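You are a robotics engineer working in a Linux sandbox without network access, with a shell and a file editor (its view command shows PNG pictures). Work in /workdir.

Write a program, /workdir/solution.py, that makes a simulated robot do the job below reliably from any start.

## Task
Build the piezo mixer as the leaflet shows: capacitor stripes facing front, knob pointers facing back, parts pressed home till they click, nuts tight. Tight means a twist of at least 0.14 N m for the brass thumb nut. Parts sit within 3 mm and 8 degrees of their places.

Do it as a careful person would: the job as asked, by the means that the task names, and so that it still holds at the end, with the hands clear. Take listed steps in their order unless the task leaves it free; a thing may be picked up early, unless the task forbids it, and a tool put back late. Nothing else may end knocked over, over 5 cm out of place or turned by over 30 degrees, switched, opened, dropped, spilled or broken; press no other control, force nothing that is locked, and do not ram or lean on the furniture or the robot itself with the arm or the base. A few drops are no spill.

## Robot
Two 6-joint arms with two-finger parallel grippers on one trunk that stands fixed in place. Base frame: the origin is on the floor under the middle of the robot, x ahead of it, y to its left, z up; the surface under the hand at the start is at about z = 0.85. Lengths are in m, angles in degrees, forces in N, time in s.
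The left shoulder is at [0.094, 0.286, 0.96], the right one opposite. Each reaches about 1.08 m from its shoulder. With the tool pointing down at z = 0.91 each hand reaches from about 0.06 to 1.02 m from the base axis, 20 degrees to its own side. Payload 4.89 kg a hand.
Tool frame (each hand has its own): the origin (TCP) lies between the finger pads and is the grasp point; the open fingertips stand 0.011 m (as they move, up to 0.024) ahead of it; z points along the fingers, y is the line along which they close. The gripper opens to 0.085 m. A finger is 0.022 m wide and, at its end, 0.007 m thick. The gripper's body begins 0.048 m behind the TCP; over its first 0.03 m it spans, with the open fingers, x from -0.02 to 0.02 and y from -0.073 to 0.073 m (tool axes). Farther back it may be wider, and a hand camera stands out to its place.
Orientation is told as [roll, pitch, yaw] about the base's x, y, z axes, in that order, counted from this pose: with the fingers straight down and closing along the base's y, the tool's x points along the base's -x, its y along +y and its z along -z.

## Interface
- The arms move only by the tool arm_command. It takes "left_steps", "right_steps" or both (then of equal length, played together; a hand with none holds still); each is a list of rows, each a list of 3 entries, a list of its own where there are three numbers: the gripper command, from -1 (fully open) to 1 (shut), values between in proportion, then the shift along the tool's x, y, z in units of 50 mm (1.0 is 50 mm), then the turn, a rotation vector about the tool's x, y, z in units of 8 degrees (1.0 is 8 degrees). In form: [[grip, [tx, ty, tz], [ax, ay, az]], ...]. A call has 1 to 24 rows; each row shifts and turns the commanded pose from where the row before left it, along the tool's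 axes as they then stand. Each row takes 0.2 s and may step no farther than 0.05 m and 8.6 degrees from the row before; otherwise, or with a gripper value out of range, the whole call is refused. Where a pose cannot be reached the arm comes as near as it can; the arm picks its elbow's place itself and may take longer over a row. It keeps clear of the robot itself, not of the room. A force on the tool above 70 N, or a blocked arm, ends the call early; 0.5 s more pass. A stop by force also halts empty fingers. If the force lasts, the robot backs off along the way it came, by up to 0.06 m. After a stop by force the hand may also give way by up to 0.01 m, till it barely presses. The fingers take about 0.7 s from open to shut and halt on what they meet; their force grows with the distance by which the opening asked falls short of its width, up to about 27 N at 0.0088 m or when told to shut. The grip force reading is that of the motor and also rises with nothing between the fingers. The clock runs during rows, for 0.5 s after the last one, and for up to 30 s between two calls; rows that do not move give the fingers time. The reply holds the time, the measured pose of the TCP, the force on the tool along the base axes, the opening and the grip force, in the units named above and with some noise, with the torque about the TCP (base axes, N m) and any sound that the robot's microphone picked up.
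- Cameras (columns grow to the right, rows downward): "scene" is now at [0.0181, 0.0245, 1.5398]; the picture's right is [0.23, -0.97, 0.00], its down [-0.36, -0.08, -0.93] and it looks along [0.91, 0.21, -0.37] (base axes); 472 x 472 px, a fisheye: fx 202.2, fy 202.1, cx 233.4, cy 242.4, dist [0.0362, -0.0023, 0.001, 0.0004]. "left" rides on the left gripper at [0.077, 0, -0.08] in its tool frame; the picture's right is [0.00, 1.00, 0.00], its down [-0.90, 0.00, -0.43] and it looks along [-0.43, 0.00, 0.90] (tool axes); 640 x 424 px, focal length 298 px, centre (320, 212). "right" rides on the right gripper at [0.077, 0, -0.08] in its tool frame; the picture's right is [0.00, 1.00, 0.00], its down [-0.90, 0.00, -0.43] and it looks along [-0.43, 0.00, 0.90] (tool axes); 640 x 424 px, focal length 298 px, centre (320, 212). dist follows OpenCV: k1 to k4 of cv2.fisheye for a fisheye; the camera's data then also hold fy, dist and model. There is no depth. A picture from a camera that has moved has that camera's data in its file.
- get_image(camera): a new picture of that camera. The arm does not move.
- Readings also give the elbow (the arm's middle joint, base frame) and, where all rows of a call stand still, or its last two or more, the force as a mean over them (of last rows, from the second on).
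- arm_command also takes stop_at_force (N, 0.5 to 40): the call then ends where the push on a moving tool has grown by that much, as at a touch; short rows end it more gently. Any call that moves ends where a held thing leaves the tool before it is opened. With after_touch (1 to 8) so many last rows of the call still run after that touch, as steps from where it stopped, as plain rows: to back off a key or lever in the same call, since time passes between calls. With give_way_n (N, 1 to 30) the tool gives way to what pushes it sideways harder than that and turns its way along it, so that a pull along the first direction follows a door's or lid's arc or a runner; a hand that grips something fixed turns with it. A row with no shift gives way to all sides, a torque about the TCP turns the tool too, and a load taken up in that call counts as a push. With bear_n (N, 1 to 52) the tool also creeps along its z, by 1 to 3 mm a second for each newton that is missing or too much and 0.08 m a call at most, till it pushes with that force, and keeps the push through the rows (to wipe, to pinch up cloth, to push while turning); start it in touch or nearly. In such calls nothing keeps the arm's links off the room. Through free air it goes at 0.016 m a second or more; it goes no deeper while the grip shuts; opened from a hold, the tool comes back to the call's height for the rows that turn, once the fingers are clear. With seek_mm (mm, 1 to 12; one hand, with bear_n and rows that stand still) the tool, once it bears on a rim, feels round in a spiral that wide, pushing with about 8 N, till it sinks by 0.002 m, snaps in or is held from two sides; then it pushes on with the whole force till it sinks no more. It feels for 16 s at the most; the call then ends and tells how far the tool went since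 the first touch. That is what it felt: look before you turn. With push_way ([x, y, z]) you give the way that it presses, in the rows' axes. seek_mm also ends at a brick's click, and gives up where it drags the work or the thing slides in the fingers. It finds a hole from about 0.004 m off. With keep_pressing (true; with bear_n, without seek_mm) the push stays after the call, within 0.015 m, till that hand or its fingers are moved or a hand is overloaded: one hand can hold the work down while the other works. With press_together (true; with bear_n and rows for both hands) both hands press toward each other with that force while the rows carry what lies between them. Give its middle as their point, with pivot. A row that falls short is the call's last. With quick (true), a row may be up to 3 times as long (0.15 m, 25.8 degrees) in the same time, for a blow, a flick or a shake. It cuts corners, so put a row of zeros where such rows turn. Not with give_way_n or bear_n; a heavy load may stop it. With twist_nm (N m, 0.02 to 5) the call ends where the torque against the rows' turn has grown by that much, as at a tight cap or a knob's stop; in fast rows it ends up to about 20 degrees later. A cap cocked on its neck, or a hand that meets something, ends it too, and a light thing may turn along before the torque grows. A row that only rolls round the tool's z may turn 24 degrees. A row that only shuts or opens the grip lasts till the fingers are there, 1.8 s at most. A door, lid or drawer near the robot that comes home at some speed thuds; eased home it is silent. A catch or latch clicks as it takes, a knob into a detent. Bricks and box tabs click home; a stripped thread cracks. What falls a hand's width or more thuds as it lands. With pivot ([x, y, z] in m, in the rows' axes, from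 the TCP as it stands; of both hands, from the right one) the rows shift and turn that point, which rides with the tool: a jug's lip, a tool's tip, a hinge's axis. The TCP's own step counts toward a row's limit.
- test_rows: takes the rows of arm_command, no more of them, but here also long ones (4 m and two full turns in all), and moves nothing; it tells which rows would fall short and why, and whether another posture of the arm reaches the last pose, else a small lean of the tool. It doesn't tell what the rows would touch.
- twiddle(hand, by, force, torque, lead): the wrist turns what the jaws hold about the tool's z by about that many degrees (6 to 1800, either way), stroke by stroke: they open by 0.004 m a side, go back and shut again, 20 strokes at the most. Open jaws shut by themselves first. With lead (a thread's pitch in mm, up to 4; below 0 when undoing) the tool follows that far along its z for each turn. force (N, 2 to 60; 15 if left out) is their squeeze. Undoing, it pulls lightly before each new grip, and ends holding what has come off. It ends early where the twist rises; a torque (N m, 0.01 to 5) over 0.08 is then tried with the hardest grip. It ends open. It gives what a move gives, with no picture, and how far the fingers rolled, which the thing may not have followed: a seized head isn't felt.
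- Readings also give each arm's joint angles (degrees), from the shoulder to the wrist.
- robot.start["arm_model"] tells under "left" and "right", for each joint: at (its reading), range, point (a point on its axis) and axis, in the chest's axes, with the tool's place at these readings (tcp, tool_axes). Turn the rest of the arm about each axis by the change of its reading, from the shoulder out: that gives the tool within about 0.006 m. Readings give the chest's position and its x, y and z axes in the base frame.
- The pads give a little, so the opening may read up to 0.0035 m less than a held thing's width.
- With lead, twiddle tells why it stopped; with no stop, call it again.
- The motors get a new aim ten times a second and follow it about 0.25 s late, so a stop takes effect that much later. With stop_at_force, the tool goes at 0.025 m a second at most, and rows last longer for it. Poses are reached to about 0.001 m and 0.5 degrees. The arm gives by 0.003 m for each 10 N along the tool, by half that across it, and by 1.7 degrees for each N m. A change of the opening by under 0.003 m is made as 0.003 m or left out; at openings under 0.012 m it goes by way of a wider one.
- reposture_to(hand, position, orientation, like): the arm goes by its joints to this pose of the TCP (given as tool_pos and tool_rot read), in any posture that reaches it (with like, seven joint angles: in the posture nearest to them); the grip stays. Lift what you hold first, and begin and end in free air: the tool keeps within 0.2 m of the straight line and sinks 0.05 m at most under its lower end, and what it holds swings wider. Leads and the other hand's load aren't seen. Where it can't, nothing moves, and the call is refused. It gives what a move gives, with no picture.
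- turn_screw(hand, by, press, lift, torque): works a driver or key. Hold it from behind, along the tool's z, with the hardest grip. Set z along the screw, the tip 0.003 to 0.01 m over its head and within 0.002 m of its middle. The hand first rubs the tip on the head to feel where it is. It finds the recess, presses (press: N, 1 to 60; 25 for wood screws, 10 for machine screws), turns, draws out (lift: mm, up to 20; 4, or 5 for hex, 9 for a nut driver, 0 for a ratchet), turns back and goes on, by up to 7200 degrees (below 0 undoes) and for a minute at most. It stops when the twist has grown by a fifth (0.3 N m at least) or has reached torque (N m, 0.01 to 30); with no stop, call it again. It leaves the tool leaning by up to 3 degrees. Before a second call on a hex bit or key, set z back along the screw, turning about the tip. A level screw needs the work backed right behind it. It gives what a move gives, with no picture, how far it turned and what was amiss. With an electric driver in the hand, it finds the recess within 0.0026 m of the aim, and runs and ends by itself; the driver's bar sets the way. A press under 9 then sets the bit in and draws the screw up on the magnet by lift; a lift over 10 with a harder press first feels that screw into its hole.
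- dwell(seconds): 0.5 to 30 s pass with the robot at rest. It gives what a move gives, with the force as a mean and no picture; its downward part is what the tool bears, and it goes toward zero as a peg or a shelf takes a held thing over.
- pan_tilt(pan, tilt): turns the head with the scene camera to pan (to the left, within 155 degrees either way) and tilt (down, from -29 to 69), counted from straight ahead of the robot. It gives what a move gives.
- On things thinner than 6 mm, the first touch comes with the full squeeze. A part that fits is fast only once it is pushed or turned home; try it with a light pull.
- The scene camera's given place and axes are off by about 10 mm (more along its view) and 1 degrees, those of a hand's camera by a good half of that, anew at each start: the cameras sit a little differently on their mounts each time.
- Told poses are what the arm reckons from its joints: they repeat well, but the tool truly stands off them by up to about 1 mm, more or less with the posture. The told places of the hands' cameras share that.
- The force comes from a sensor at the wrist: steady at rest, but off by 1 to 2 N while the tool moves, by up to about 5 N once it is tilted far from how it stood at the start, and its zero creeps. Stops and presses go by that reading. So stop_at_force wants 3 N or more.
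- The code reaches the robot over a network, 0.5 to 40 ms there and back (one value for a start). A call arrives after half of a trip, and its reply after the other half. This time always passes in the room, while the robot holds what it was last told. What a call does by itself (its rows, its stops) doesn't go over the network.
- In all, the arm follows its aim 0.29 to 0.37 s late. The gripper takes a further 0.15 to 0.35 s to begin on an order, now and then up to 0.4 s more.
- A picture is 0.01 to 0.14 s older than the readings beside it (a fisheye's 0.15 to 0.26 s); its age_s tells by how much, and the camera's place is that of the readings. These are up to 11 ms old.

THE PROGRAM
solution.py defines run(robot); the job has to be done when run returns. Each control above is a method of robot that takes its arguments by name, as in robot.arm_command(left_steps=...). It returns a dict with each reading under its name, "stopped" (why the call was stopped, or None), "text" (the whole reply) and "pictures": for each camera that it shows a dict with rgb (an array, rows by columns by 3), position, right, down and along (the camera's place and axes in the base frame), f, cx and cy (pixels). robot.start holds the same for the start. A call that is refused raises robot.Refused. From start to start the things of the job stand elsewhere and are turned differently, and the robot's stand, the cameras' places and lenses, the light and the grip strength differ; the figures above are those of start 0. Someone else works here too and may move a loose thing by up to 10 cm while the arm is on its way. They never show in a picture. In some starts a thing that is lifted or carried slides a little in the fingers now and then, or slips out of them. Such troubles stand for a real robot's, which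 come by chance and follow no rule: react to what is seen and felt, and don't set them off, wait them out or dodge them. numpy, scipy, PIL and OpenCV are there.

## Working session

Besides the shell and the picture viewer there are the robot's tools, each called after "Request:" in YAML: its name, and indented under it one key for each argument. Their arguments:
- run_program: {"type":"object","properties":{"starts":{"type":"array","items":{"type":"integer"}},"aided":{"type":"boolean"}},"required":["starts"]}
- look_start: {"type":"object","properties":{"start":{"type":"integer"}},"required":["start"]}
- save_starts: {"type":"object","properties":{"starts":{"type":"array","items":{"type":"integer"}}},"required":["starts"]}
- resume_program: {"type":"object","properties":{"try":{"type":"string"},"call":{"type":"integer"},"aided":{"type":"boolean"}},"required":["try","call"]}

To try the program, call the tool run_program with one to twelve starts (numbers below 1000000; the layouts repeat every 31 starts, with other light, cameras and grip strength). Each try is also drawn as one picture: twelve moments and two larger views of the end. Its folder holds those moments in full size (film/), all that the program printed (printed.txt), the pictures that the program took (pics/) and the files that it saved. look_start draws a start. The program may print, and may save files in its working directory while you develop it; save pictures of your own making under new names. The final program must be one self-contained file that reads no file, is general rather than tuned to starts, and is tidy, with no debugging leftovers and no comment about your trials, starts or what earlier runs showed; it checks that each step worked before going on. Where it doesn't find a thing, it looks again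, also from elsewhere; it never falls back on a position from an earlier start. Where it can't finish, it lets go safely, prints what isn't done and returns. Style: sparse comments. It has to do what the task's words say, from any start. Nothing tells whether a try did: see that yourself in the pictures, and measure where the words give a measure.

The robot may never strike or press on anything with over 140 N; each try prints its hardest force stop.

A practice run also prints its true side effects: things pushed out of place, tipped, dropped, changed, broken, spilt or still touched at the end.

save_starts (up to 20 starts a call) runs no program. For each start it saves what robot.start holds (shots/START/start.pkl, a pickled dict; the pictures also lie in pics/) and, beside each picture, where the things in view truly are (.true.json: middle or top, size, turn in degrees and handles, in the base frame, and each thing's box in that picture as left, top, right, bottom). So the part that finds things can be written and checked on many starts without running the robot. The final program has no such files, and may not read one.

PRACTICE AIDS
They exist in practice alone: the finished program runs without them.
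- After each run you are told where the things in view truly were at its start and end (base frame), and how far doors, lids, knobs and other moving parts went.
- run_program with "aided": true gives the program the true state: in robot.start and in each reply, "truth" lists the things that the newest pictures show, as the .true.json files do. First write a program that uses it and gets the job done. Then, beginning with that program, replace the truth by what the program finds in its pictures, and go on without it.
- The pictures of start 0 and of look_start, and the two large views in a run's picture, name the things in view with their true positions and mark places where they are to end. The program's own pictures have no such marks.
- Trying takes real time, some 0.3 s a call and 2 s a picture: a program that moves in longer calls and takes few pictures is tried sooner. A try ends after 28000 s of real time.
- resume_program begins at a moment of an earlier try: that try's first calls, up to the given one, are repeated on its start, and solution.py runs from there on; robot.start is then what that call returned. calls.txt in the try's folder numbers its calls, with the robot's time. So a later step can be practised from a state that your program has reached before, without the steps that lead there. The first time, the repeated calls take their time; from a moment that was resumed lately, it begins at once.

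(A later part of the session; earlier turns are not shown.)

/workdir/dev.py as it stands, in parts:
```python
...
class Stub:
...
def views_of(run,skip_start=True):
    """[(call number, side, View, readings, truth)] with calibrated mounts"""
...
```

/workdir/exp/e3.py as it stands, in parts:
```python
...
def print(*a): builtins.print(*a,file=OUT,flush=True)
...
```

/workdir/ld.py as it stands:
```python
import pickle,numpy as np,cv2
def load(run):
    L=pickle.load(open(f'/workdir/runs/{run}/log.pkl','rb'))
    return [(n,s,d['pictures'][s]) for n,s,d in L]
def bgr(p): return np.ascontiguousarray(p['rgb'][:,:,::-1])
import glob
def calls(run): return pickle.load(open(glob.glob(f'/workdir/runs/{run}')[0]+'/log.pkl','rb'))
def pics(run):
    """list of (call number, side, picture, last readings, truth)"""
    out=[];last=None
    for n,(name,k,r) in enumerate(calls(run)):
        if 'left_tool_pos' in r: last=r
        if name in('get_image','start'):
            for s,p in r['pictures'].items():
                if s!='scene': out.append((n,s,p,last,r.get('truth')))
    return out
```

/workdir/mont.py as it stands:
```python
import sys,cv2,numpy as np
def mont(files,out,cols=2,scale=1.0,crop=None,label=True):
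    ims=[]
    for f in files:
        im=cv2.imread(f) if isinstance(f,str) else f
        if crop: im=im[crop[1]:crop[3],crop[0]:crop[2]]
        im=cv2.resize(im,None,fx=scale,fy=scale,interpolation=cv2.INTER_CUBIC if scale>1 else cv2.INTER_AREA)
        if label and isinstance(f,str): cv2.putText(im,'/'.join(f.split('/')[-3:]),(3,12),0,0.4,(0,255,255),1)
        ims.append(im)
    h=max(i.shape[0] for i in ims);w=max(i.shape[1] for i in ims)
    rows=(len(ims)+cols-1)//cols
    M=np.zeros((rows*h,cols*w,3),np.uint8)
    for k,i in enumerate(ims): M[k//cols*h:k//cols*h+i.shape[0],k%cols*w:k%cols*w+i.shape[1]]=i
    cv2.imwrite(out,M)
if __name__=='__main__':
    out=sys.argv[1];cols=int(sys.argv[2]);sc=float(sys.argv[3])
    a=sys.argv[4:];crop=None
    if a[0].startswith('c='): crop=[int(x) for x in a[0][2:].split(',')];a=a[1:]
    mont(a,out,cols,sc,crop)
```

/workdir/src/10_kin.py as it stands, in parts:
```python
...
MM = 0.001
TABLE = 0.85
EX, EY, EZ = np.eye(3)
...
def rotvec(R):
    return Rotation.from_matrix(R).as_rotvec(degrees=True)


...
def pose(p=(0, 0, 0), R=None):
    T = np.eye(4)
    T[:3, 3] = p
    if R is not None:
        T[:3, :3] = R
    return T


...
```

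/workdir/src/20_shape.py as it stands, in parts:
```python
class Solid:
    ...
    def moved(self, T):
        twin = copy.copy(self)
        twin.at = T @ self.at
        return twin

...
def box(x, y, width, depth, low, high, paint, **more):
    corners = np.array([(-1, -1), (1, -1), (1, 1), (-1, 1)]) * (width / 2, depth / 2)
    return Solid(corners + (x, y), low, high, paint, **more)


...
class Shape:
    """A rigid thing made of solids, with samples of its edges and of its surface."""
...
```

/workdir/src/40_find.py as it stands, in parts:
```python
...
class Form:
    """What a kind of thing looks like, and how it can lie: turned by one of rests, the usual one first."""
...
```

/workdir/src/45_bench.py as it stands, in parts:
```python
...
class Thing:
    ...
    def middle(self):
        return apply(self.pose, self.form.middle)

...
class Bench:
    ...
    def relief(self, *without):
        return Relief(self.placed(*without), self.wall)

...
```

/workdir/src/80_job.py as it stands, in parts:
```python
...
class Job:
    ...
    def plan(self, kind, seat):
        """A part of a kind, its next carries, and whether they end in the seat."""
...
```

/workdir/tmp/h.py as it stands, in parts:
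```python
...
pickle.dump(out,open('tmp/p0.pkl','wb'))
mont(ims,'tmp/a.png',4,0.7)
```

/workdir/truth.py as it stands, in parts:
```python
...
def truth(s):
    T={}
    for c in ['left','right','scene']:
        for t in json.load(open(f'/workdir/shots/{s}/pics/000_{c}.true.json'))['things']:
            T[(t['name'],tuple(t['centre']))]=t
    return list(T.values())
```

```bash
cd /workdir && cat dev.py fake.py exp/logged.py build.py show.sh ev.py truth.py; ls . tmp exp runs
```

```text
import glob,sys,pickle,time
for _f in sorted(glob.glob('/workdir/src/*.py')): exec(compile(open(_f).read(),_f,'exec'))
from ld import load,bgr,calls,pics
from mont import mont
np.set_printoptions(precision=2,suppress=True,linewidth=160)
def draw(view,items,scale=3,crop=True,margin=15,gain=None):
    im=view.rgb[:,:,::-1]
    im=np.clip(im*(gain or 1),0,255).astype('u1')
    im=cv2.resize(im,None,fx=scale,fy=scale,interpolation=cv2.INTER_CUBIC);A=[]
    for shape,T in items:
        idx=view.edge_samples(shape,T);px=view.project(apply(T,shape.edges[idx,:3]));A.append(px)
        for u,v in (px+.5)*scale-.5: cv2.circle(im,(int(round(u)),int(round(v))),0 if scale<3 else 1,(255,0,255),-1)
    A=np.concatenate(A)
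    if crop and len(A):
        a=np.maximum((A.min(0)-margin)*scale,0).astype(int);b=((A.max(0)+margin)*scale).astype(int);im=im[a[1]:b[1],a[0]:b[0]]
    return im
def fitdims(views,Ts,solids,which,reach=1.5,step=1.0):
    """per solid: refit bounding extents; prints new (cx,cy,w,d,low,high)"""
    for it,r in enumerate((reach*2,reach,reach,reach*.6)):
        sh=Shape(solids,step,20);N={i:[np.eye(6)*1e7,np.zeros(6),0] for i in which}
        for v,T in zip(views,Ts):
            idx=v.edge_samples(sh,T)
            if len(idx)<5: continue
            off,w,J=v.match(sh,T,idx,r);w=w/(1+(off/(.6*r))**2)**2
            for i in which:
                m=sh.edge_of[idx]==i;s=solids[i]
                Jl=J[m,:3]@(inv(v.camera)@T@s.at)[:3,:3];P=apply(inv(s.at),sh.edges[idx[m],:3])
                lo=np.r_[s.outline.min(0),s.low];hi=np.r_[s.outline.max(0),s.high];t=(P-lo)/(hi-lo)
                if s.flat: t[:,2]=1
                K=np.c_[Jl*(1-t),Jl*t];N[i][0]+=K.T*w[m]@K;N[i][1]+=K.T@(w[m]*off[m]);N[i][2]+=w[m].sum()
        for i in which:
            s=solids[i];d=np.linalg.solve(N[i][0],N[i][1]);lo=np.r_[s.outline.min(0),s.low];hi=np.r_[s.outline.max(0),s.high]
            l2,h2=lo+d[:3],hi+d[3:]
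            if s.flat: l2[2]=h2[2]-.05*MM
            s.outline=l2[:2]+(s.outline-lo[:2])/(hi-lo)[:2]*(h2-l2)[:2];s.low,s.high=l2[2],h2[2]
    for i in which:
        s=solids[i];lo,hi=s.outline.min(0)/MM,s.outline.max(0)/MM
        print(i,s.paint,'c',((lo+hi)/2).round(1),'s',(hi-lo).round(1),'z',round(s.low/MM,1),round(s.high/MM,1),'n',int(N[i][2]))
def dbg(*a):
    if VERBOSE: print(*a)
VERBOSE=False
ERR=DIFF=lambda *a:""
class Stub:
    def __init__(s,start): s.start=start
def views_of(run,skip_start=True):
    """[(call number, side, View, readings, truth)] with calibrated mounts"""
    C=calls(run);arms={h:Arm(Stub(C[0][2]),h) for h in SIDE}
    for a in arms.values(): a.calibrate()
    out=[]
    for n,s,p,last,t in pics(run):
        if n==0 and skip_start: continue
        arms[s].read(last);v=arms[s].view(p);v.known=list(v.hands);out.append((n,s,v,last,t))
    return out
def true_pose(t,shape):
    n=t['name'];R=rot(EZ,t['yaw'])
    if 'card' in n:
        if abs(t['tilt']-90)>1: return None
        R=R@np.array([EZ,EY,-EX]).T
    elif t['tilt']>1: return None
    return pose(np.array(t['centre'])-R@shape.middle,R)
def solids_for(n):
    w=n.split()
    return (chassis_solids() if 'chassis' in n else panel_solids() if 'panel' in n else battery_solids() if 'battery' in n else capacitor_solids() if 'capac' in n else module_solids() if 'module' in n else card_solids(w[0]) if 'card' in n else nut_solids() if 'nut' in n else knob_solids('black' if 'black' in n else w[0]) if 'knob' in n else None)
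def all_truth(run):
    T={}
    for name,k,r in calls(run):
        for t in r.get('truth') or []: T.setdefault((t['name'],*np.round(np.array(t['centre'][:2])/.008)),t)
    return list(T.values())
"""kinematic stand-in for dry runs: blank pictures, no contact"""
from dev import *
class Fake:
    class Refused(Exception): pass
    def __init__(s,start):
        s.start=start;s.T={};s.w={};s.t=0;s.calls=0
        for h in SIDE:
            s.T[h]=pose(start[h+'_tool_pos'],Rotation.from_euler('xyz',start[h+'_tool_rot'],degrees=True).as_matrix()@DOWN);s.w[h]=.085
    def reply(s):
        r={'stopped':None,'text':'','time':round(s.t,1),'pictures':{}}
        for h in SIDE:
            q,ok=joints_for(h,s.T[h]);q=q[0]
            r.update({h+'_tool_pos':s.T[h][:3,3].round(4).tolist(),h+'_tool_rot':Rotation.from_matrix(s.T[h][:3,:3]@DOWN.T).as_euler('xyz',degrees=True).tolist(),h+'_joint angles':[q[0],q[1],0,*q[2:]],h+'_gripper_width':s.w[h],h+'_force':[0,0,0],h+'_gripper_force':0})
        return r
    def arm_command(s,left_steps=None,right_steps=None,**k):
        s.calls+=1
        for h,rows in (('left',left_steps),('right',right_steps)):
            if not rows: continue
            assert len(rows)<=24
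            for g,t,a in rows:
                assert np.linalg.norm(t)<=1.0001 and np.linalg.norm(a)*8<=8.6,(t,a)
                s.T[h]=s.T[h]@pose(np.array(t)*.05,rot(np.array(a),8));s.w[h]=max(.02,.0425*(1-g));s.t+=.2
        s.t+=.5;return s.reply()
    def twiddle(s,**k): r=s.reply();r['stopped']='twist';return r
    def get_image(s,camera):
        C=s.T[camera]@LENS;p=dict(s.start['pictures'][camera]);p.update(position=C[:3,3],right=C[:3,0],down=C[:3,1],along=C[:3,2],rgb=np.zeros((424,640,3),'u1'))
        return {'pictures':{camera:p},'stopped':None,'text':''}


import pickle as _pk, time as _tm, traceback as _tb
_OUT = open("out.txt", "w")
_LOG = []


def dbg(*a):
    with np.printoptions(precision=1, suppress=True, linewidth=200):
        print(*a, file=_OUT, flush=True)


class Logged:
    def __init__(self, robot):
        self._r, self.start, self.Refused, self._n, self._p = robot, robot.start, robot.Refused, 0, 0
        _LOG.append(("start", {}, robot.start))

    def __getattr__(self, name):
        def call(**k):
            t0 = _tm.time()
            r = getattr(self._r, name)(**k)
            r["real"] = _tm.time() - t0
            self._n += 1
            _LOG.append((name, k, r))
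            opts = {a: (len(b) if a.endswith("steps") else b) for a, b in k.items() if a != "push_way"}
            if name == "get_image":
                dbg(f"#{self._n} pic", k["camera"], f"r{r['real']:.1f}")
                return r
            s = k.get("hand") or ("left" if "left_steps" in k else "right")
            extra = [l for l in r["text"].split("\n") if not l.startswith(("time", "left_", "right_", "chest", "head", "hardest", "stops so", "left joints", "right joints"))]
            if s + "_tool_pos" in r:
                dbg(f"#{self._n} t{r['time']} r{r['real']:.1f} {name if name != 'arm_command' else ''} {opts} p{r[s+'_tool_pos']} F{r[s+'_force']} w{r[s+'_gripper_width']*1000:.1f} g{r[s+'_gripper_force']}", *extra)
            return r
        return call


def logged(job):
    def run(robot):
        t = _tm.time(), _tm.process_time()
        try:
            job(Logged(robot))
        except Exception:
            dbg(_tb.format_exc()); print(_tb.format_exc()[-600:])
        _pk.dump(_LOG, open("log.pkl", "wb"))
        print("real", round(_tm.time() - t[0]), "cpu", round(_tm.process_time() - t[1]), "from", _tm.strftime("%X", _tm.gmtime(t[0])))
    return run


def DIFF(A, B, axes=np.eye(3)):
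    return np.r_[axes.T @ (B[:3, 3] - A[:3, 3]) / MM, axes.T @ rotvec(B[:3, :3] @ A[:3, :3].T)]


def ERR(thing, T=None):
    T = thing.pose if T is None else T
    truth = next((r["truth"] for _, _, r in _LOG[::-1] if r.get("truth")), [])
    shape = thing.form.shape
    middle = apply(T, (0, 0, 0.037) if thing.name == "chassis" else shape.middle)
    c = [t for t in truth if all(w in t["name"] for w in thing.name.split())]
    if not c:
        return "E-"
    t = min(c, key=lambda t: np.linalg.norm(t["centre"] - middle))
    tilt = np.degrees(np.arccos(np.clip(T[2, 2], -1, 1)))
    v = -T[:3, 2] if t["tilt"] > 60 else T[:3, 0]
    period = 90 if thing.name == "module" else 180 if "card" in thing.name or t["tilt"] > 60 else 360
    yaw = (np.degrees(np.arctan2(v[1], v[0])) - t["yaw"] + period / 2) % period - period / 2
    return f"E{((middle - t['centre']) / MM).round(1)} tilt {tilt:.0f}/{t['tilt']} yaw {0 if thing.name == 'nut' else yaw:.1f}"
import sys,glob
# build.py final | debug | exp/file.py
mode=sys.argv[1]
src=''.join(open(f).read() for f in sorted(glob.glob('/workdir/src/*.py')))
if mode=='final':
    src=''.join(l for l in src.splitlines(True) if not l.lstrip().startswith('dbg('))
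else:
    src+=open('/workdir/exp/logged.py').read()
    if mode!='debug': src+='\n\n'+open(mode).read()
    src+='\n\nrun = logged(run)\n'
compile(src,'s','exec');open('/workdir/solution.py','w').write(src);print(len(src.splitlines()),'lines')
#!/bin/bash
# show.sh run from to [grep]
sed -n "$2,$3p" runs/$1*/out.txt | sed -E "s/'left_steps'/L/; s/'right_steps'/R/; s/'stop_at_force'/sf/; s/stopped in row ([0-9]+) \((left|right) hand\): the force on the tool changed by as much as was asked; the commanded pose now lies on the row's line, as far along as the tool got/STOP@\1/; s/np.float64//g" | grep -E "${4:-.}" | cut -c1-${W:-420}
from dev import *
import dev
def compare(things,T):
    out=[]
    for th in things:
        if th.pose is None: out.append(f'{th.name} MISSING');continue
        c=[t for t in T if all(w in t['name'] for w in th.name.split())]
        if not c: continue
        t=min(c,key=lambda t:np.linalg.norm(t['centre']-th.middle));d=(th.middle-t['centre'])/MM
        if np.linalg.norm(d)>30 and th.name in('nut','capacitor') and len({tuple(np.round(x['centre'],2)) for x in c})<(4 if th.name=='nut' else 2): continue
        tilt=np.degrees(np.arccos(np.clip(th.pose[2,2],-1,1)));P=true_pose(t,th.form.shape);yaw=0
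        if P is not None and th.name!='nut':
            k=2 if 'card' in th.name else 0;yaw=np.degrees(np.arctan2(np.cross(P[:3,k],th.pose[:3,k])[2],P[:3,k]@th.pose[:3,k]))
            if th.name=='module': yaw=(yaw+45)%90-45
        if np.linalg.norm(d)>4.5 or abs(tilt-t['tilt'])>4 or abs(yaw)>(12 if th.form.spin else 1 if th.form.large else 6) or not th.level and th.name!='panel': out.append(f"{th.name} d{d.round(0)} tilt {tilt:.0f}/{t['tilt']} yaw {yaw:.0f}")
    return out
if __name__=='__main__':
  things=Job(Stub(calls("008_start0")[0][2])).bench.things
  for s in map(int,sys.argv[1:]):
    run=f'008_start{s}';V=[v for _,_,v,_,_ in views_of(run)];t=time.time()
    for th in things: th.pose=None
    B=Bench(things);B.measure(V);B.find(V)
    print(s,round(time.time()-t),'s front,foot,right,wall',np.array([B.front,B.foot,B.right,B.wall])*1000,'rack yaw',int(rotvec(things[1].pose[:3,:3])[2]),*compare(things,all_truth(run)),sep=' | ')
    pickle.dump(([(th.pose,th.level) for th in things],[V[0].tint,B.front,B.foot,B.right,B.wall]),open(f'tmp/found{s}.pkl','wb'))
import json,pickle
def truth(s):
    T={}
    for c in ['left','right','scene']:
        for t in json.load(open(f'/workdir/shots/{s}/pics/000_{c}.true.json'))['things']:
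            T[(t['name'],tuple(t['centre']))]=t
    return list(T.values())
.:
ba.py
build.py
dev.py
ev.py
evall.sh
exp
fake.py
fitcol.py
ld.py
mont.py
pics
runs
shots
show.sh
solution.py
src
start0
tmp
truth.py

exp:
base.py
e1.py
e2.py
e3.py
e4.py
e4b.py
e5.py
e6.py
logged.py
p0.py

runs:
003_start0
004_start0
005_start0
006_start0
007_start1
007_start11
007_start2
007_start3
007_start7
007_start9
008_start0
008_start1
008_start10
008_start11
008_start2
008_start3
008_start4
008_start5
008_start6
008_start7
008_start8
008_start9

tmp:
M0.npy
a.png
b.png
boot.py
c.png
c1.py
cols.pkl
dry
f1.py
found0.pkl
found1.pkl
found10.pkl
found11.pkl
found2.pkl
found3.pkl
found4.pkl
found5.pkl
found6.pkl
found7.pkl
found8.pkl
found9.pkl
g.py
g2.py
h.py
he0.npy
ms.pkl
o1
o2
p0.pkl
r.py
t.py
```

```bash
cd /workdir && python -c "
from truth import truth
for t in truth(2): print({k:v for k,v in t.items() if k not in ('box',)})
" | cut -c1-220; cat > pt.py <<'EOF'
from dev import *
from truth import truth
def layout(job,s):
    "things placed from the saved truth; returns names of those it doesn't list"
    B=job.bench;T=truth(s);used=set()
    if s<12:
        found,(tint,*m)=pickle.load(open(f'/workdir/tmp/found{s}.pkl','rb'))
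        for th,(P,l) in zip(B.things,found): th.pose,th.level=P,l
        return m
def furnish(B,front,foot,right,wall):
    B.front,B.foot,B.right,B.wall=front,foot,right,wall
    foot,left,back,right,front=np.array([foot,wall-.02,foot+.2,right,front])/MM
    solids=[box(foot+100+5*i,left-210,200-10*i,440,17*i,17*i+17,"paper") for i in range(16)]
    solids+=[box(back+200,0,400,2000,0,1000,"paper"),box(foot+180,right-300,400,600,0,320,"paper"),box(front+500,right-335,1000,600,0,45,"paper")]
    B.furniture=[(Shape(solids,2000,2000),pose(TABLE*EZ))]
def desc(c): return f"{c.arm.side[0].upper()}{c.cost:.1f}"
if __name__=='__main__':
  for s in map(int,sys.argv[1:]):
    job=Job(Stub(pickle.load(open(f'/workdir/shots/{s}/start.pkl','rb'))));furnish(job.bench,*layout(job,s));out=[];t=time.time()
    for kind,seat in job.steps:
        o=''
        for _ in range(4):
            try: thing,route,final=job.plan(kind,seat)
            except Trouble as e: o+='FAIL';thing=next(t for t in job.bench.things if t.form is kind.form);break
            o+=('' if thing.form is kind.form else thing.name)+'>'.join(map(desc,route))
            if final: break
            o+='~';thing.pose=route[0].end
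        out.append(kind.name[:3]+kind.name.split()[-1][0]+':'+o)
        job.bench.things.remove(thing)
        solids=job.mixer.form.shape.solids+[x.moved(seat) for x in thing.form.shape.solids]
        job.mixer.form=Form(solids,'board',9)
    print(s,round(time.time()-t),'s',*out,flush=True)
EOF
python pt.py 0 1 2>&1 | tail -20
```

```text
{'name': 'mixer chassis', 'centre': [0.691, 0.172, 0.887], 'size': [0.26, 0.15, 0.074], 'yaw': -174.0, 'tilt': 0, 'foot_top_z': [0.85, 0.924]}
{'name': 'mixer panel', 'centre': [0.941, 0.188, 0.872], 'size': [0.26, 0.15, 0.021], 'yaw': -87.0, 'tilt': 0, 'foot_top_z': [0.862, 0.883]}
{'name': 'purple capacitor', 'centre': [0.769, 0.468, 0.873], 'size': [0.022, 0.022, 0.032], 'yaw': -90.0, 'tilt': 0, 'foot_top_z': [0.857, 0.889]}
{'name': 'purple capacitor', 'centre': [0.764, 0.303, 0.861], 'size': [0.022, 0.022, 0.032], 'yaw': -67.0, 'tilt': 90, 'foot_top_z': [0.85, 0.872]}
{'name': 'orange output module', 'centre': [0.64, 0.392, 0.862], 'size': [0.028, 0.028, 0.024], 'yaw': 20.0, 'tilt': 0, 'foot_top_z': [0.85, 0.873]}
{'name': 'red channel card', 'centre': [0.673, 0.528, 0.856], 'size': [0.012, 0.04, 0.036], 'yaw': 84.0, 'tilt': 90, 'foot_top_z': [0.85, 0.862]}
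{'name': 'yellow channel card', 'centre': [0.707, 0.343, 0.856], 'size': [0.012, 0.04, 0.036], 'yaw': 8.0, 'tilt': 90, 'foot_top_z': [0.85, 0.862]}
{'name': 'green channel card', 'centre': [0.625, 0.325, 0.856], 'size': [0.012, 0.04, 0.036], 'yaw': -143.0, 'tilt': 90, 'foot_top_z': [0.85, 0.862]}
{'name': 'blue channel card', 'centre': [0.951, 0.456, 0.856], 'size': [0.012, 0.04, 0.036], 'yaw': 21.0, 'tilt': 90, 'foot_top_z': [0.85, 0.862]}
{'name': 'brass thumb nut', 'centre': [0.657, -0.014, 0.855], 'size': [0.021, 0.02, 0.01], 'yaw': -58.0, 'tilt': 0, 'foot_top_z': [0.85, 0.86]}
{'name': 'brass thumb nut', 'centre': [0.716, -0.047, 0.855], 'size': [0.021, 0.02, 0.01], 'yaw': -88.0, 'tilt': 0, 'foot_top_z': [0.85, 0.86]}
{'name': 'brass thumb nut', 'centre': [0.805, -0.084, 0.855], 'size': [0.021, 0.02, 0.01], 'yaw': -76.0, 'tilt': 0, 'foot_top_z': [0.85, 0.86]}
{'name': 'red level knob', 'centre': [0.732, -0.093, 0.858], 'size': [0.02, 0.019, 0.016], 'yaw': -47.0, 'tilt': 0, 'foot_top_z': [0.85, 0.866]}
{'name': 'yellow level knob', 'centre': [0.904, -0.064, 0.858], 'size': [0.02, 0.019, 0.016], 'yaw': -124.0, 'tilt': 0, 'foot_top_z': [0.85, 0.866]}
{'name': 'green level knob', 'centre': [0.766, -0.03, 0.858], 'size': [0.02, 0.019, 0.016], 'yaw': -107.0, 'tilt': 0, 'foot_top_z': [0.85, 0.866]}
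{'name': 'blue level knob', 'centre': [0.821, -0.154, 0.858], 'size': [0.02, 0.019, 0.016], 'yaw': 155.0, 'tilt': 0, 'foot_top_z': [0.85, 0.866]}
/workdir/src/40_find.py:20: RuntimeWarning: Mean of empty slice.
  self.area, self.heart = main[:, 6].sum() / (1.5 if self.large else 3), main[:, :3].mean(0)
numpy/_core/_methods.py:136: RuntimeWarning: invalid value encountered in divide
  ret = um.true_divide(
0 25 s batb:L2.0 capc:L1.0 capc:L1.0>R7.1 modm:L0.1 redc:L2.5~L0.5>R6.7 yelc:L0.6>R6.7 grec:L0.5~R0.7>L6.7 bluc:L1.5>R5.0 panp:L0.3 nutn:R0.8 nutn:L0.8 nutn:blue knobL0.0~FAIL nutn:R0.8 redk:L0.1 yelk:R0.4 grek:L0.2 bluk:L0.0 blak:L3.1
1 21 s batb:L2.4 capc:L0.3 capc:L0.4 modm:L0.1 redc:L2.1>R9.4 yelc:L0.8>R6.7 grec:L4.6~L0.5>R6.7 bluc:L4.6~R0.6>L6.8 panp:L0.4 nutn:L0.8 nutn:L0.8 nutn:L0.8 nutn:R0.8 redk:L0.0 yelk:L0.5 grek:L0.3 bluk:L0.2 blak:L0.3
```

```bash
cd /workdir && sed -i "s/job.mixer.form=Form(solids,'board',9)/job.mixer.form=Form(solids,'grey' if any(x.paint=='grey' for x in solids) else 'board',9)/" pt.py && (python pt.py 2 3 4 5 6 > tmp/o1 2>&1 & python pt.py 7 8 9 10 11 > tmp/o2 2>&1; wait); cat tmp/o1 tmp/o2; python - <<'EOF'
from pt import *
job=Job(Stub(pickle.load(open(f'/workdir/shots/0/start.pkl','rb'))));m=layout(job,0);print(m[:])
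for t in job.bench.things: print(t.name,t.middle.round(3),round(rotvec(t.pose[:3,:3])[2]))
EOF
```

```text
2 37 s batb:capacitorL5.3~FAIL capc:R0.2>L4.3 capc:L0.1>R4.4 modm:L0.1 redc:L3.3~L0.7>R10.0 yelc:L0.5~R0.7>L6.7 grec:L0.5>R7.0 bluc:L4.6~R0.7>L6.7 panp:L0.9 nutn:L0.8 nutn:R0.8 nutn:L0.8 nutn:L0.9 redk:L0.4 yelk:R3.3 grek:L0.3 bluk:R0.7 blak:L0.2
3 39 s batb:L1.8 capc:L1.9 capc:L0.3>R8.4 modm:L3.7~L0.1 redc:L2.0>R11.8 yelc:FAIL grec:L0.6>R7.1 bluc:R3.2>L7.4 panp:L0.6 nutn:L0.8 nutn:L0.8 nutn:L0.9 nutn:L0.9 redk:L1.6 yelk:L0.2 grek:L2.2 bluk:L0.2 blak:R3.9
4 37 s batb:L0.7~L1.9 capc:L0.1 capc:L0.8 modm:L0.1 redc:L0.6~R0.5>L6.7 yelc:L0.6~R0.5>L6.7 grec:L3.8>R7.6 bluc:FAIL panp:L0.2 nutn:L0.8 nutn:L0.8 nutn:R0.8 nutn:L0.8 redk:L0.3 yelk:L0.6 grek:L0.1 bluk:L0.5 blak:L3.2
5 38 s batb:FAIL capc:L0.1 capc:L0.9 modm:L0.1 redc:L1.5>R8.3 yelc:FAIL grec:L0.6>R6.6 bluc:L0.7>R6.6 panp:L0.1 nutn:R0.8 nutn:L0.8 nutn:R0.8 nutn:L0.9 redk:L0.0 yelk:R0.2 grek:L0.0 bluk:L0.1 blak:R1.8
6 38 s batb:L3.3 capc:L0.3 capc:L1.0 modm:L2.1 redc:FAIL yelc:L3.3~L0.7>R6.7 grec:L0.6>R6.7 bluc:L1.1>R5.8 panp:L0.3 nutn:R0.8 nutn:R0.8 nutn:L0.8 nutn:L0.9 redk:R0.1 yelk:L0.1 grek:R0.3 bluk:R0.4 blak:R0.2
7 37 s batb:L0.5~L1.7 capc:L0.5 capc:FAIL modm:L0.0 redc:FAIL yelc:FAIL grec:FAIL bluc:L7.7~R0.6>L6.6 panp:L1.1 nutn:L0.8 nutn:L0.8 nutn:L0.8 nutn:R0.8 redk:L0.2 yelk:L0.4 grek:L0.3 bluk:L0.2 blak:L4.2
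8 39 s batb:L1.6 capc:L0.0 capc:L0.7 modm:L2.1~L0.2 redc:L4.6~R0.7>L6.6 yelc:L0.5~R0.7>L6.6 grec:L0.5>R12.2 bluc:R3.0>L6.6 panp:L0.0 nutn:L0.8 nutn:R0.8 nutn:L0.8 nutn:L0.8 redk:L0.2 yelk:L0.3 grek:L0.1 bluk:L0.1 blak:L3.0
9 37 s batb:L2.2 capc:L0.0 capc:L2.7 modm:L0.1 redc:FAIL yelc:FAIL grec:L1.5>R5.4 bluc:L4.7~R0.5>L6.5 panp:L0.3 nutn:L0.8 nutn:R0.8 nutn:L0.9 nutn:L0.9 redk:L0.2 yelk:R0.8 grek:L0.1 bluk:L0.2 blak:R2.3
10 39 s batb:FAIL capc:L0.1 capc:L1.8 modm:L0.2 redc:L7.1~R0.6>L6.6 yelc:L3.3~R1.2>L6.6 grec:L0.6>R8.9 bluc:FAIL panp:L1.4 nutn:L0.8 nutn:L0.8 nutn:R0.8 nutn:L0.8 redk:L3.2 yelk:R2.2 grek:L0.2 bluk:R0.3 blak:R0.7
11 38 s batb:L2.7 capc:L0.2 capc:L2.0 modm:FAIL redc:L0.6>R6.6 yelc:L4.2>R4.1 grec:L0.6>R6.6 bluc:L3.9~R0.6>L6.7 panp:L0.2 nutn:L0.8 nutn:L0.8 nutn:R0.8 nutn:L0.9 redk:R0.1 yelk:R0.3 grek:L0.1 bluk:L0.0 blak:R0.2
[np.float64(0.3700000000000002), np.float64(0.9950000000000009), np.float64(-0.14499999999999968), np.float64(0.6450000000000009)]
chassis [0.65 0.18 0.89] -3
rack [0.75 0.47 0.86] -90
battery [0.57 0.45 0.86] -120
capacitor [0.65 0.38 0.86] 1
capacitor [0.72 0.52 0.87] -88
module [0.53 0.39 0.86] -74
red card [0.55 0.54 0.86] 15
yellow card [0.58 0.31 0.86] 57
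green card [0.74 0.34 0.86] -124
blue card [0.87 0.51 0.86] -48
panel [0.9  0.23 0.87] -90
nut [ 0.68 -0.06  0.85] -80
nut [ 0.68 -0.06  0.85] 140
nut [0.63 0.04 0.85] -40
nut [ 0.62 -0.04  0.85] -80
red knob [0.75 0.06 0.86] 10
yellow knob [ 0.79 -0.04  0.86] 177
green knob [0.8  0.02 0.86] -70
blue knob [ 0.72 -0.06  0.86] -26
black knob [0.92 0.   0.86] -128
```

```bash
cd /workdir && cat > tmp/d1.py <<'EOF'
from pt import *
def topview(job,centre,r=.09,scale=2):
    R=job.bench.relief();h=R.maps[0][0];i,j=((centre[:2]-R.CORNER)/MM).astype(int);n=int(r/MM)
    a=h[i-n:i+n,j-n:j+n][::-1,::-1];im=cv2.applyColorMap(np.uint8(np.clip((a-TABLE)/.05,0,1)**.6*255),cv2.COLORMAP_VIRIDIS)
    return cv2.resize(im,None,fx=scale,fy=scale,interpolation=0)
def upto(s,k):
    job=Job(Stub(pickle.load(open(f'/workdir/shots/{s}/start.pkl','rb'))));furnish(job.bench,*layout(job,s))
    for th in job.bench.things[2:2+k]: job.bench.things.remove(th)
    return job
if __name__=='__main__':
  ims=[]
  for s,k in ((2,0),(3,5),(4,7),(5,0),(5,5),(6,4),(7,2),(7,4),(7,6),(9,4),(10,0),(10,7),(11,3),(0,9)):
    job=upto(s,k);th=job.bench.things[2];im=topview(job,th.middle,scale=1.4)
    cv2.putText(im,f'{s} {th.name}',(3,14),0,.5,(255,255,255));ims.append(im);print(s,th.name,th.middle.round(3),th.pose[2,:3].round(2),'wall',round(job.bench.wall,3),'foot',round(job.bench.foot,3))
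  ims.append(ims[0]*0)
  cv2.imwrite('tmp/a.png',np.vstack([np.hstack(ims[i:i+5]) for i in (0,5,10)]))
  print([t.middle.round(4) for t in job.bench.things if t.name=='nut'])
EOF
PYTHONPATH=/workdir:$PYTHONPATH python tmp/d1.py
```

```text
2 battery [0.76 0.52 0.86] [-0.  0.  1.] wall 0.595 foot 1.045
3 yellow card [0.6  0.28 0.86] [-1. -0. -0.] wall 0.595 foot 0.995
4 blue card [0.72 0.64 0.86] [-1.  0.  0.] wall 0.695 foot 0.995
5 battery [0.58 0.56 0.86] [-0.  0.  1.] wall 0.595 foot 0.945
5 yellow card [0.75 0.55 0.86] [-1. -0.  0.] wall 0.595 foot 0.945
6 red card [0.6  0.54 0.86] [-1.  0.  0.] wall 0.59 foot 0.84
7 capacitor [0.73 0.36 0.87] [-0. -0.  1.] wall 0.59 foot 0.99
7 red card [0.89 0.52 0.86] [-1.  0.  0.] wall 0.59 foot 0.99
7 green card [0.99 0.43 0.86] [-1.  0.  0.] wall 0.59 foot 0.99
9 red card [0.76 0.55 0.86] [-1.  0.  0.] wall 0.595 foot 0.995
10 battery [1.   0.34 0.86] [-0. -0.  1.] wall 0.59 foot 1.045
10 blue card [0.97 0.45 0.86] [-1. -0.  0.] wall 0.59 foot 1.045
11 module [0.61 0.44 0.86] [0. 0. 1.] wall 0.59 foot 0.835
0 nut [ 0.68 -0.06  0.85] [0. 0. 1.] wall 0.645 foot 0.995
[array([ 0.68, -0.06,  0.85]), array([ 0.68, -0.06,  0.85]), array([0.63, 0.04, 0.85]), array([ 0.62, -0.04,  0.85])]
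```

View /workdir/tmp/a.png

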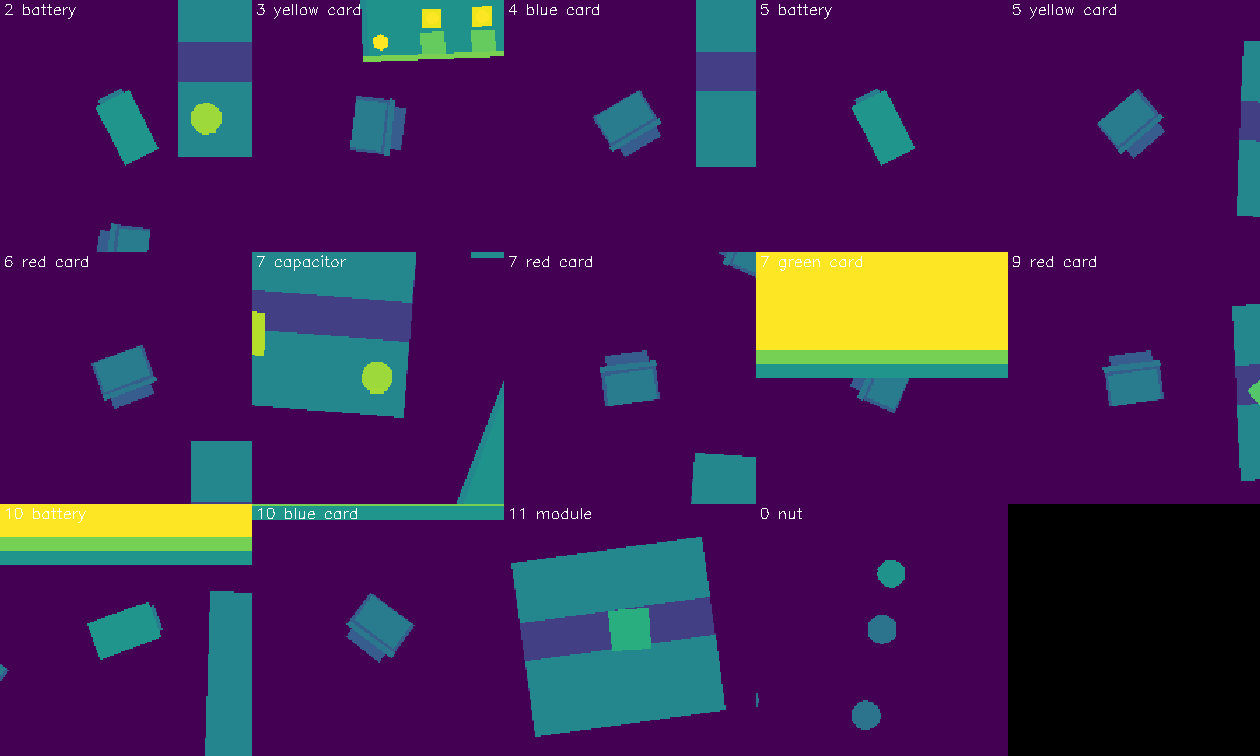

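```bash
cd /workdir && python - <<'EOF'
from pt import *
job=Job(Stub(pickle.load(open(f'/workdir/shots/0/start.pkl','rb'))));m=layout(job,0)
print([(t.middle*1000).round() for t in job.bench.things if t.name=='nut'])
print([t['centre'] for t in truth(0) if 'nut' in t['name']])
for s in range(31):
    T=truth(s);print(s,'ymax',max((round(t['centre'][1],2),t['name'].split()[0]) for t in T),'xmax',max((round(t['centre'][0],2),t['name'].split()[0]) for t in T),'chassis',[(t['centre'][:2],t['yaw']) for t in T if 'chassis' in t['name']])
EOF
```

```text
[array([680., -55., 855.]), array([680., -55., 855.]), array([629.,  44., 855.]), array([618., -43., 855.])]
[[0.63, 0.041, 0.855], [0.62, -0.042, 0.855], [0.692, 0.069, 0.855], [0.68, -0.054, 0.855]]
0 ymax (0.54, 'red') xmax (0.9, 'mixer') chassis [([0.643, 0.18], -3.0)]
1 ymax (0.67, 'red') xmax (0.86, 'block') chassis [([0.545, 0.287], 24.0)]
2 ymax (0.53, 'red') xmax (0.95, 'blue') chassis [([0.691, 0.172], -174.0)]
3 ymax (0.56, 'orange') xmax (0.94, 'red') chassis [([0.727, 0.167], -88.0)]
4 ymax (0.64, 'blue') xmax (0.95, 'green') chassis [([0.634, 0.27], -151.0)]
5 ymax (0.56, 'block') xmax (0.89, 'blue') chassis [([0.604, 0.165], -54.0)]
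6 ymax (0.54, 'red') xmax (0.76, 'yellow') chassis [([0.516, 0.15], -3.0)]
7 ymax (0.53, 'blue') xmax (0.99, 'green') chassis [([0.641, 0.165], 69.0)]
8 ymax (0.64, 'orange') xmax (0.9, 'mixer') chassis [([0.72, 0.275], -90.0)]
9 ymax (0.55, 'red') xmax (0.9, 'mixer') chassis [([0.712, 0.166], -91.0)]
10 ymax (0.54, 'red') xmax (1.0, 'block') chassis [([0.703, 0.183], -130.0)]
11 ymax (0.52, 'blue') xmax (0.79, 'yellow') chassis [([0.43, 0.169], -17.0)]
12 ymax (0.56, 'block') xmax (1.0, 'red') chassis [([0.77, 0.175], -90.0)]
13 ymax (0.59, 'block') xmax (0.95, 'orange') chassis [([0.639, 0.181], 8.0)]
14 ymax (0.51, 'orange') xmax (1.03, 'blue') chassis [([0.77, 0.175], -90.0)]
15 ymax (0.52, 'green') xmax (0.9, 'yellow') chassis [([0.657, 0.166], -81.0)]
16 ymax (0.57, 'block') xmax (0.95, 'green') chassis [([0.665, 0.222], 85.0)]
17 ymax (0.56, 'block') xmax (0.94, 'orange') chassis [([0.626, 0.215], 18.0)]
18 ymax (0.52, 'yellow') xmax (0.91, 'blue') chassis [([0.727, 0.193], -91.0)]
19 ymax (0.57, 'purple') xmax (0.8, 'orange') chassis [([0.57, 0.275], -90.0)]
20 ymax (0.63, 'yellow') xmax (0.91, 'yellow') chassis [([0.663, 0.22], -1.0)]
21 ymax (0.54, 'red') xmax (0.99, 'blue') chassis [([0.779, 0.183], -90.0)]
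22 ymax (0.47, 'yellow') xmax (0.95, 'orange') chassis [([0.648, 0.181], -114.0)]
23 ymax (0.62, 'blue') xmax (1.0, 'orange') chassis [([0.661, 0.198], 180.0)]
24 ymax (0.55, 'blue') xmax (0.92, 'yellow') chassis [([0.624, 0.165], -94.0)]
25 ymax (0.57, 'purple') xmax (1.04, 'block') chassis [([0.67, 0.287], -169.0)]
26 ymax (0.61, 'yellow') xmax (0.95, 'red') chassis [([0.617, 0.232], -76.0)]
27 ymax (0.56, 'green') xmax (0.8, 'blue') chassis [([0.46, 0.186], -103.0)]
28 ymax (0.52, 'block') xmax (0.95, 'mixer') chassis [([0.761, 0.174], -88.0)]
29 ymax (0.54, 'yellow') xmax (0.94, 'mixer') chassis [([0.663, 0.164], 153.0)]
30 ymax (0.53, 'red') xmax (0.78, 'blue') chassis [([0.537, 0.163], -80.0)]
```

```bash
cd /workdir && python - <<'EOF'
from dev import *
ims=[]
for s,k in ((7,3),(10,4),(5,5),(11,5)):
    V=[v for _,_,v,_,_ in views_of(f'008_start{s}')];ims.append(np.uint8(V[k].rgb[:,:,::-1]))
cv2.imwrite('tmp/a.png',np.vstack([np.hstack(ims[:2]),np.hstack(ims[2:])]))
EOF
```

```text
(no output)
```

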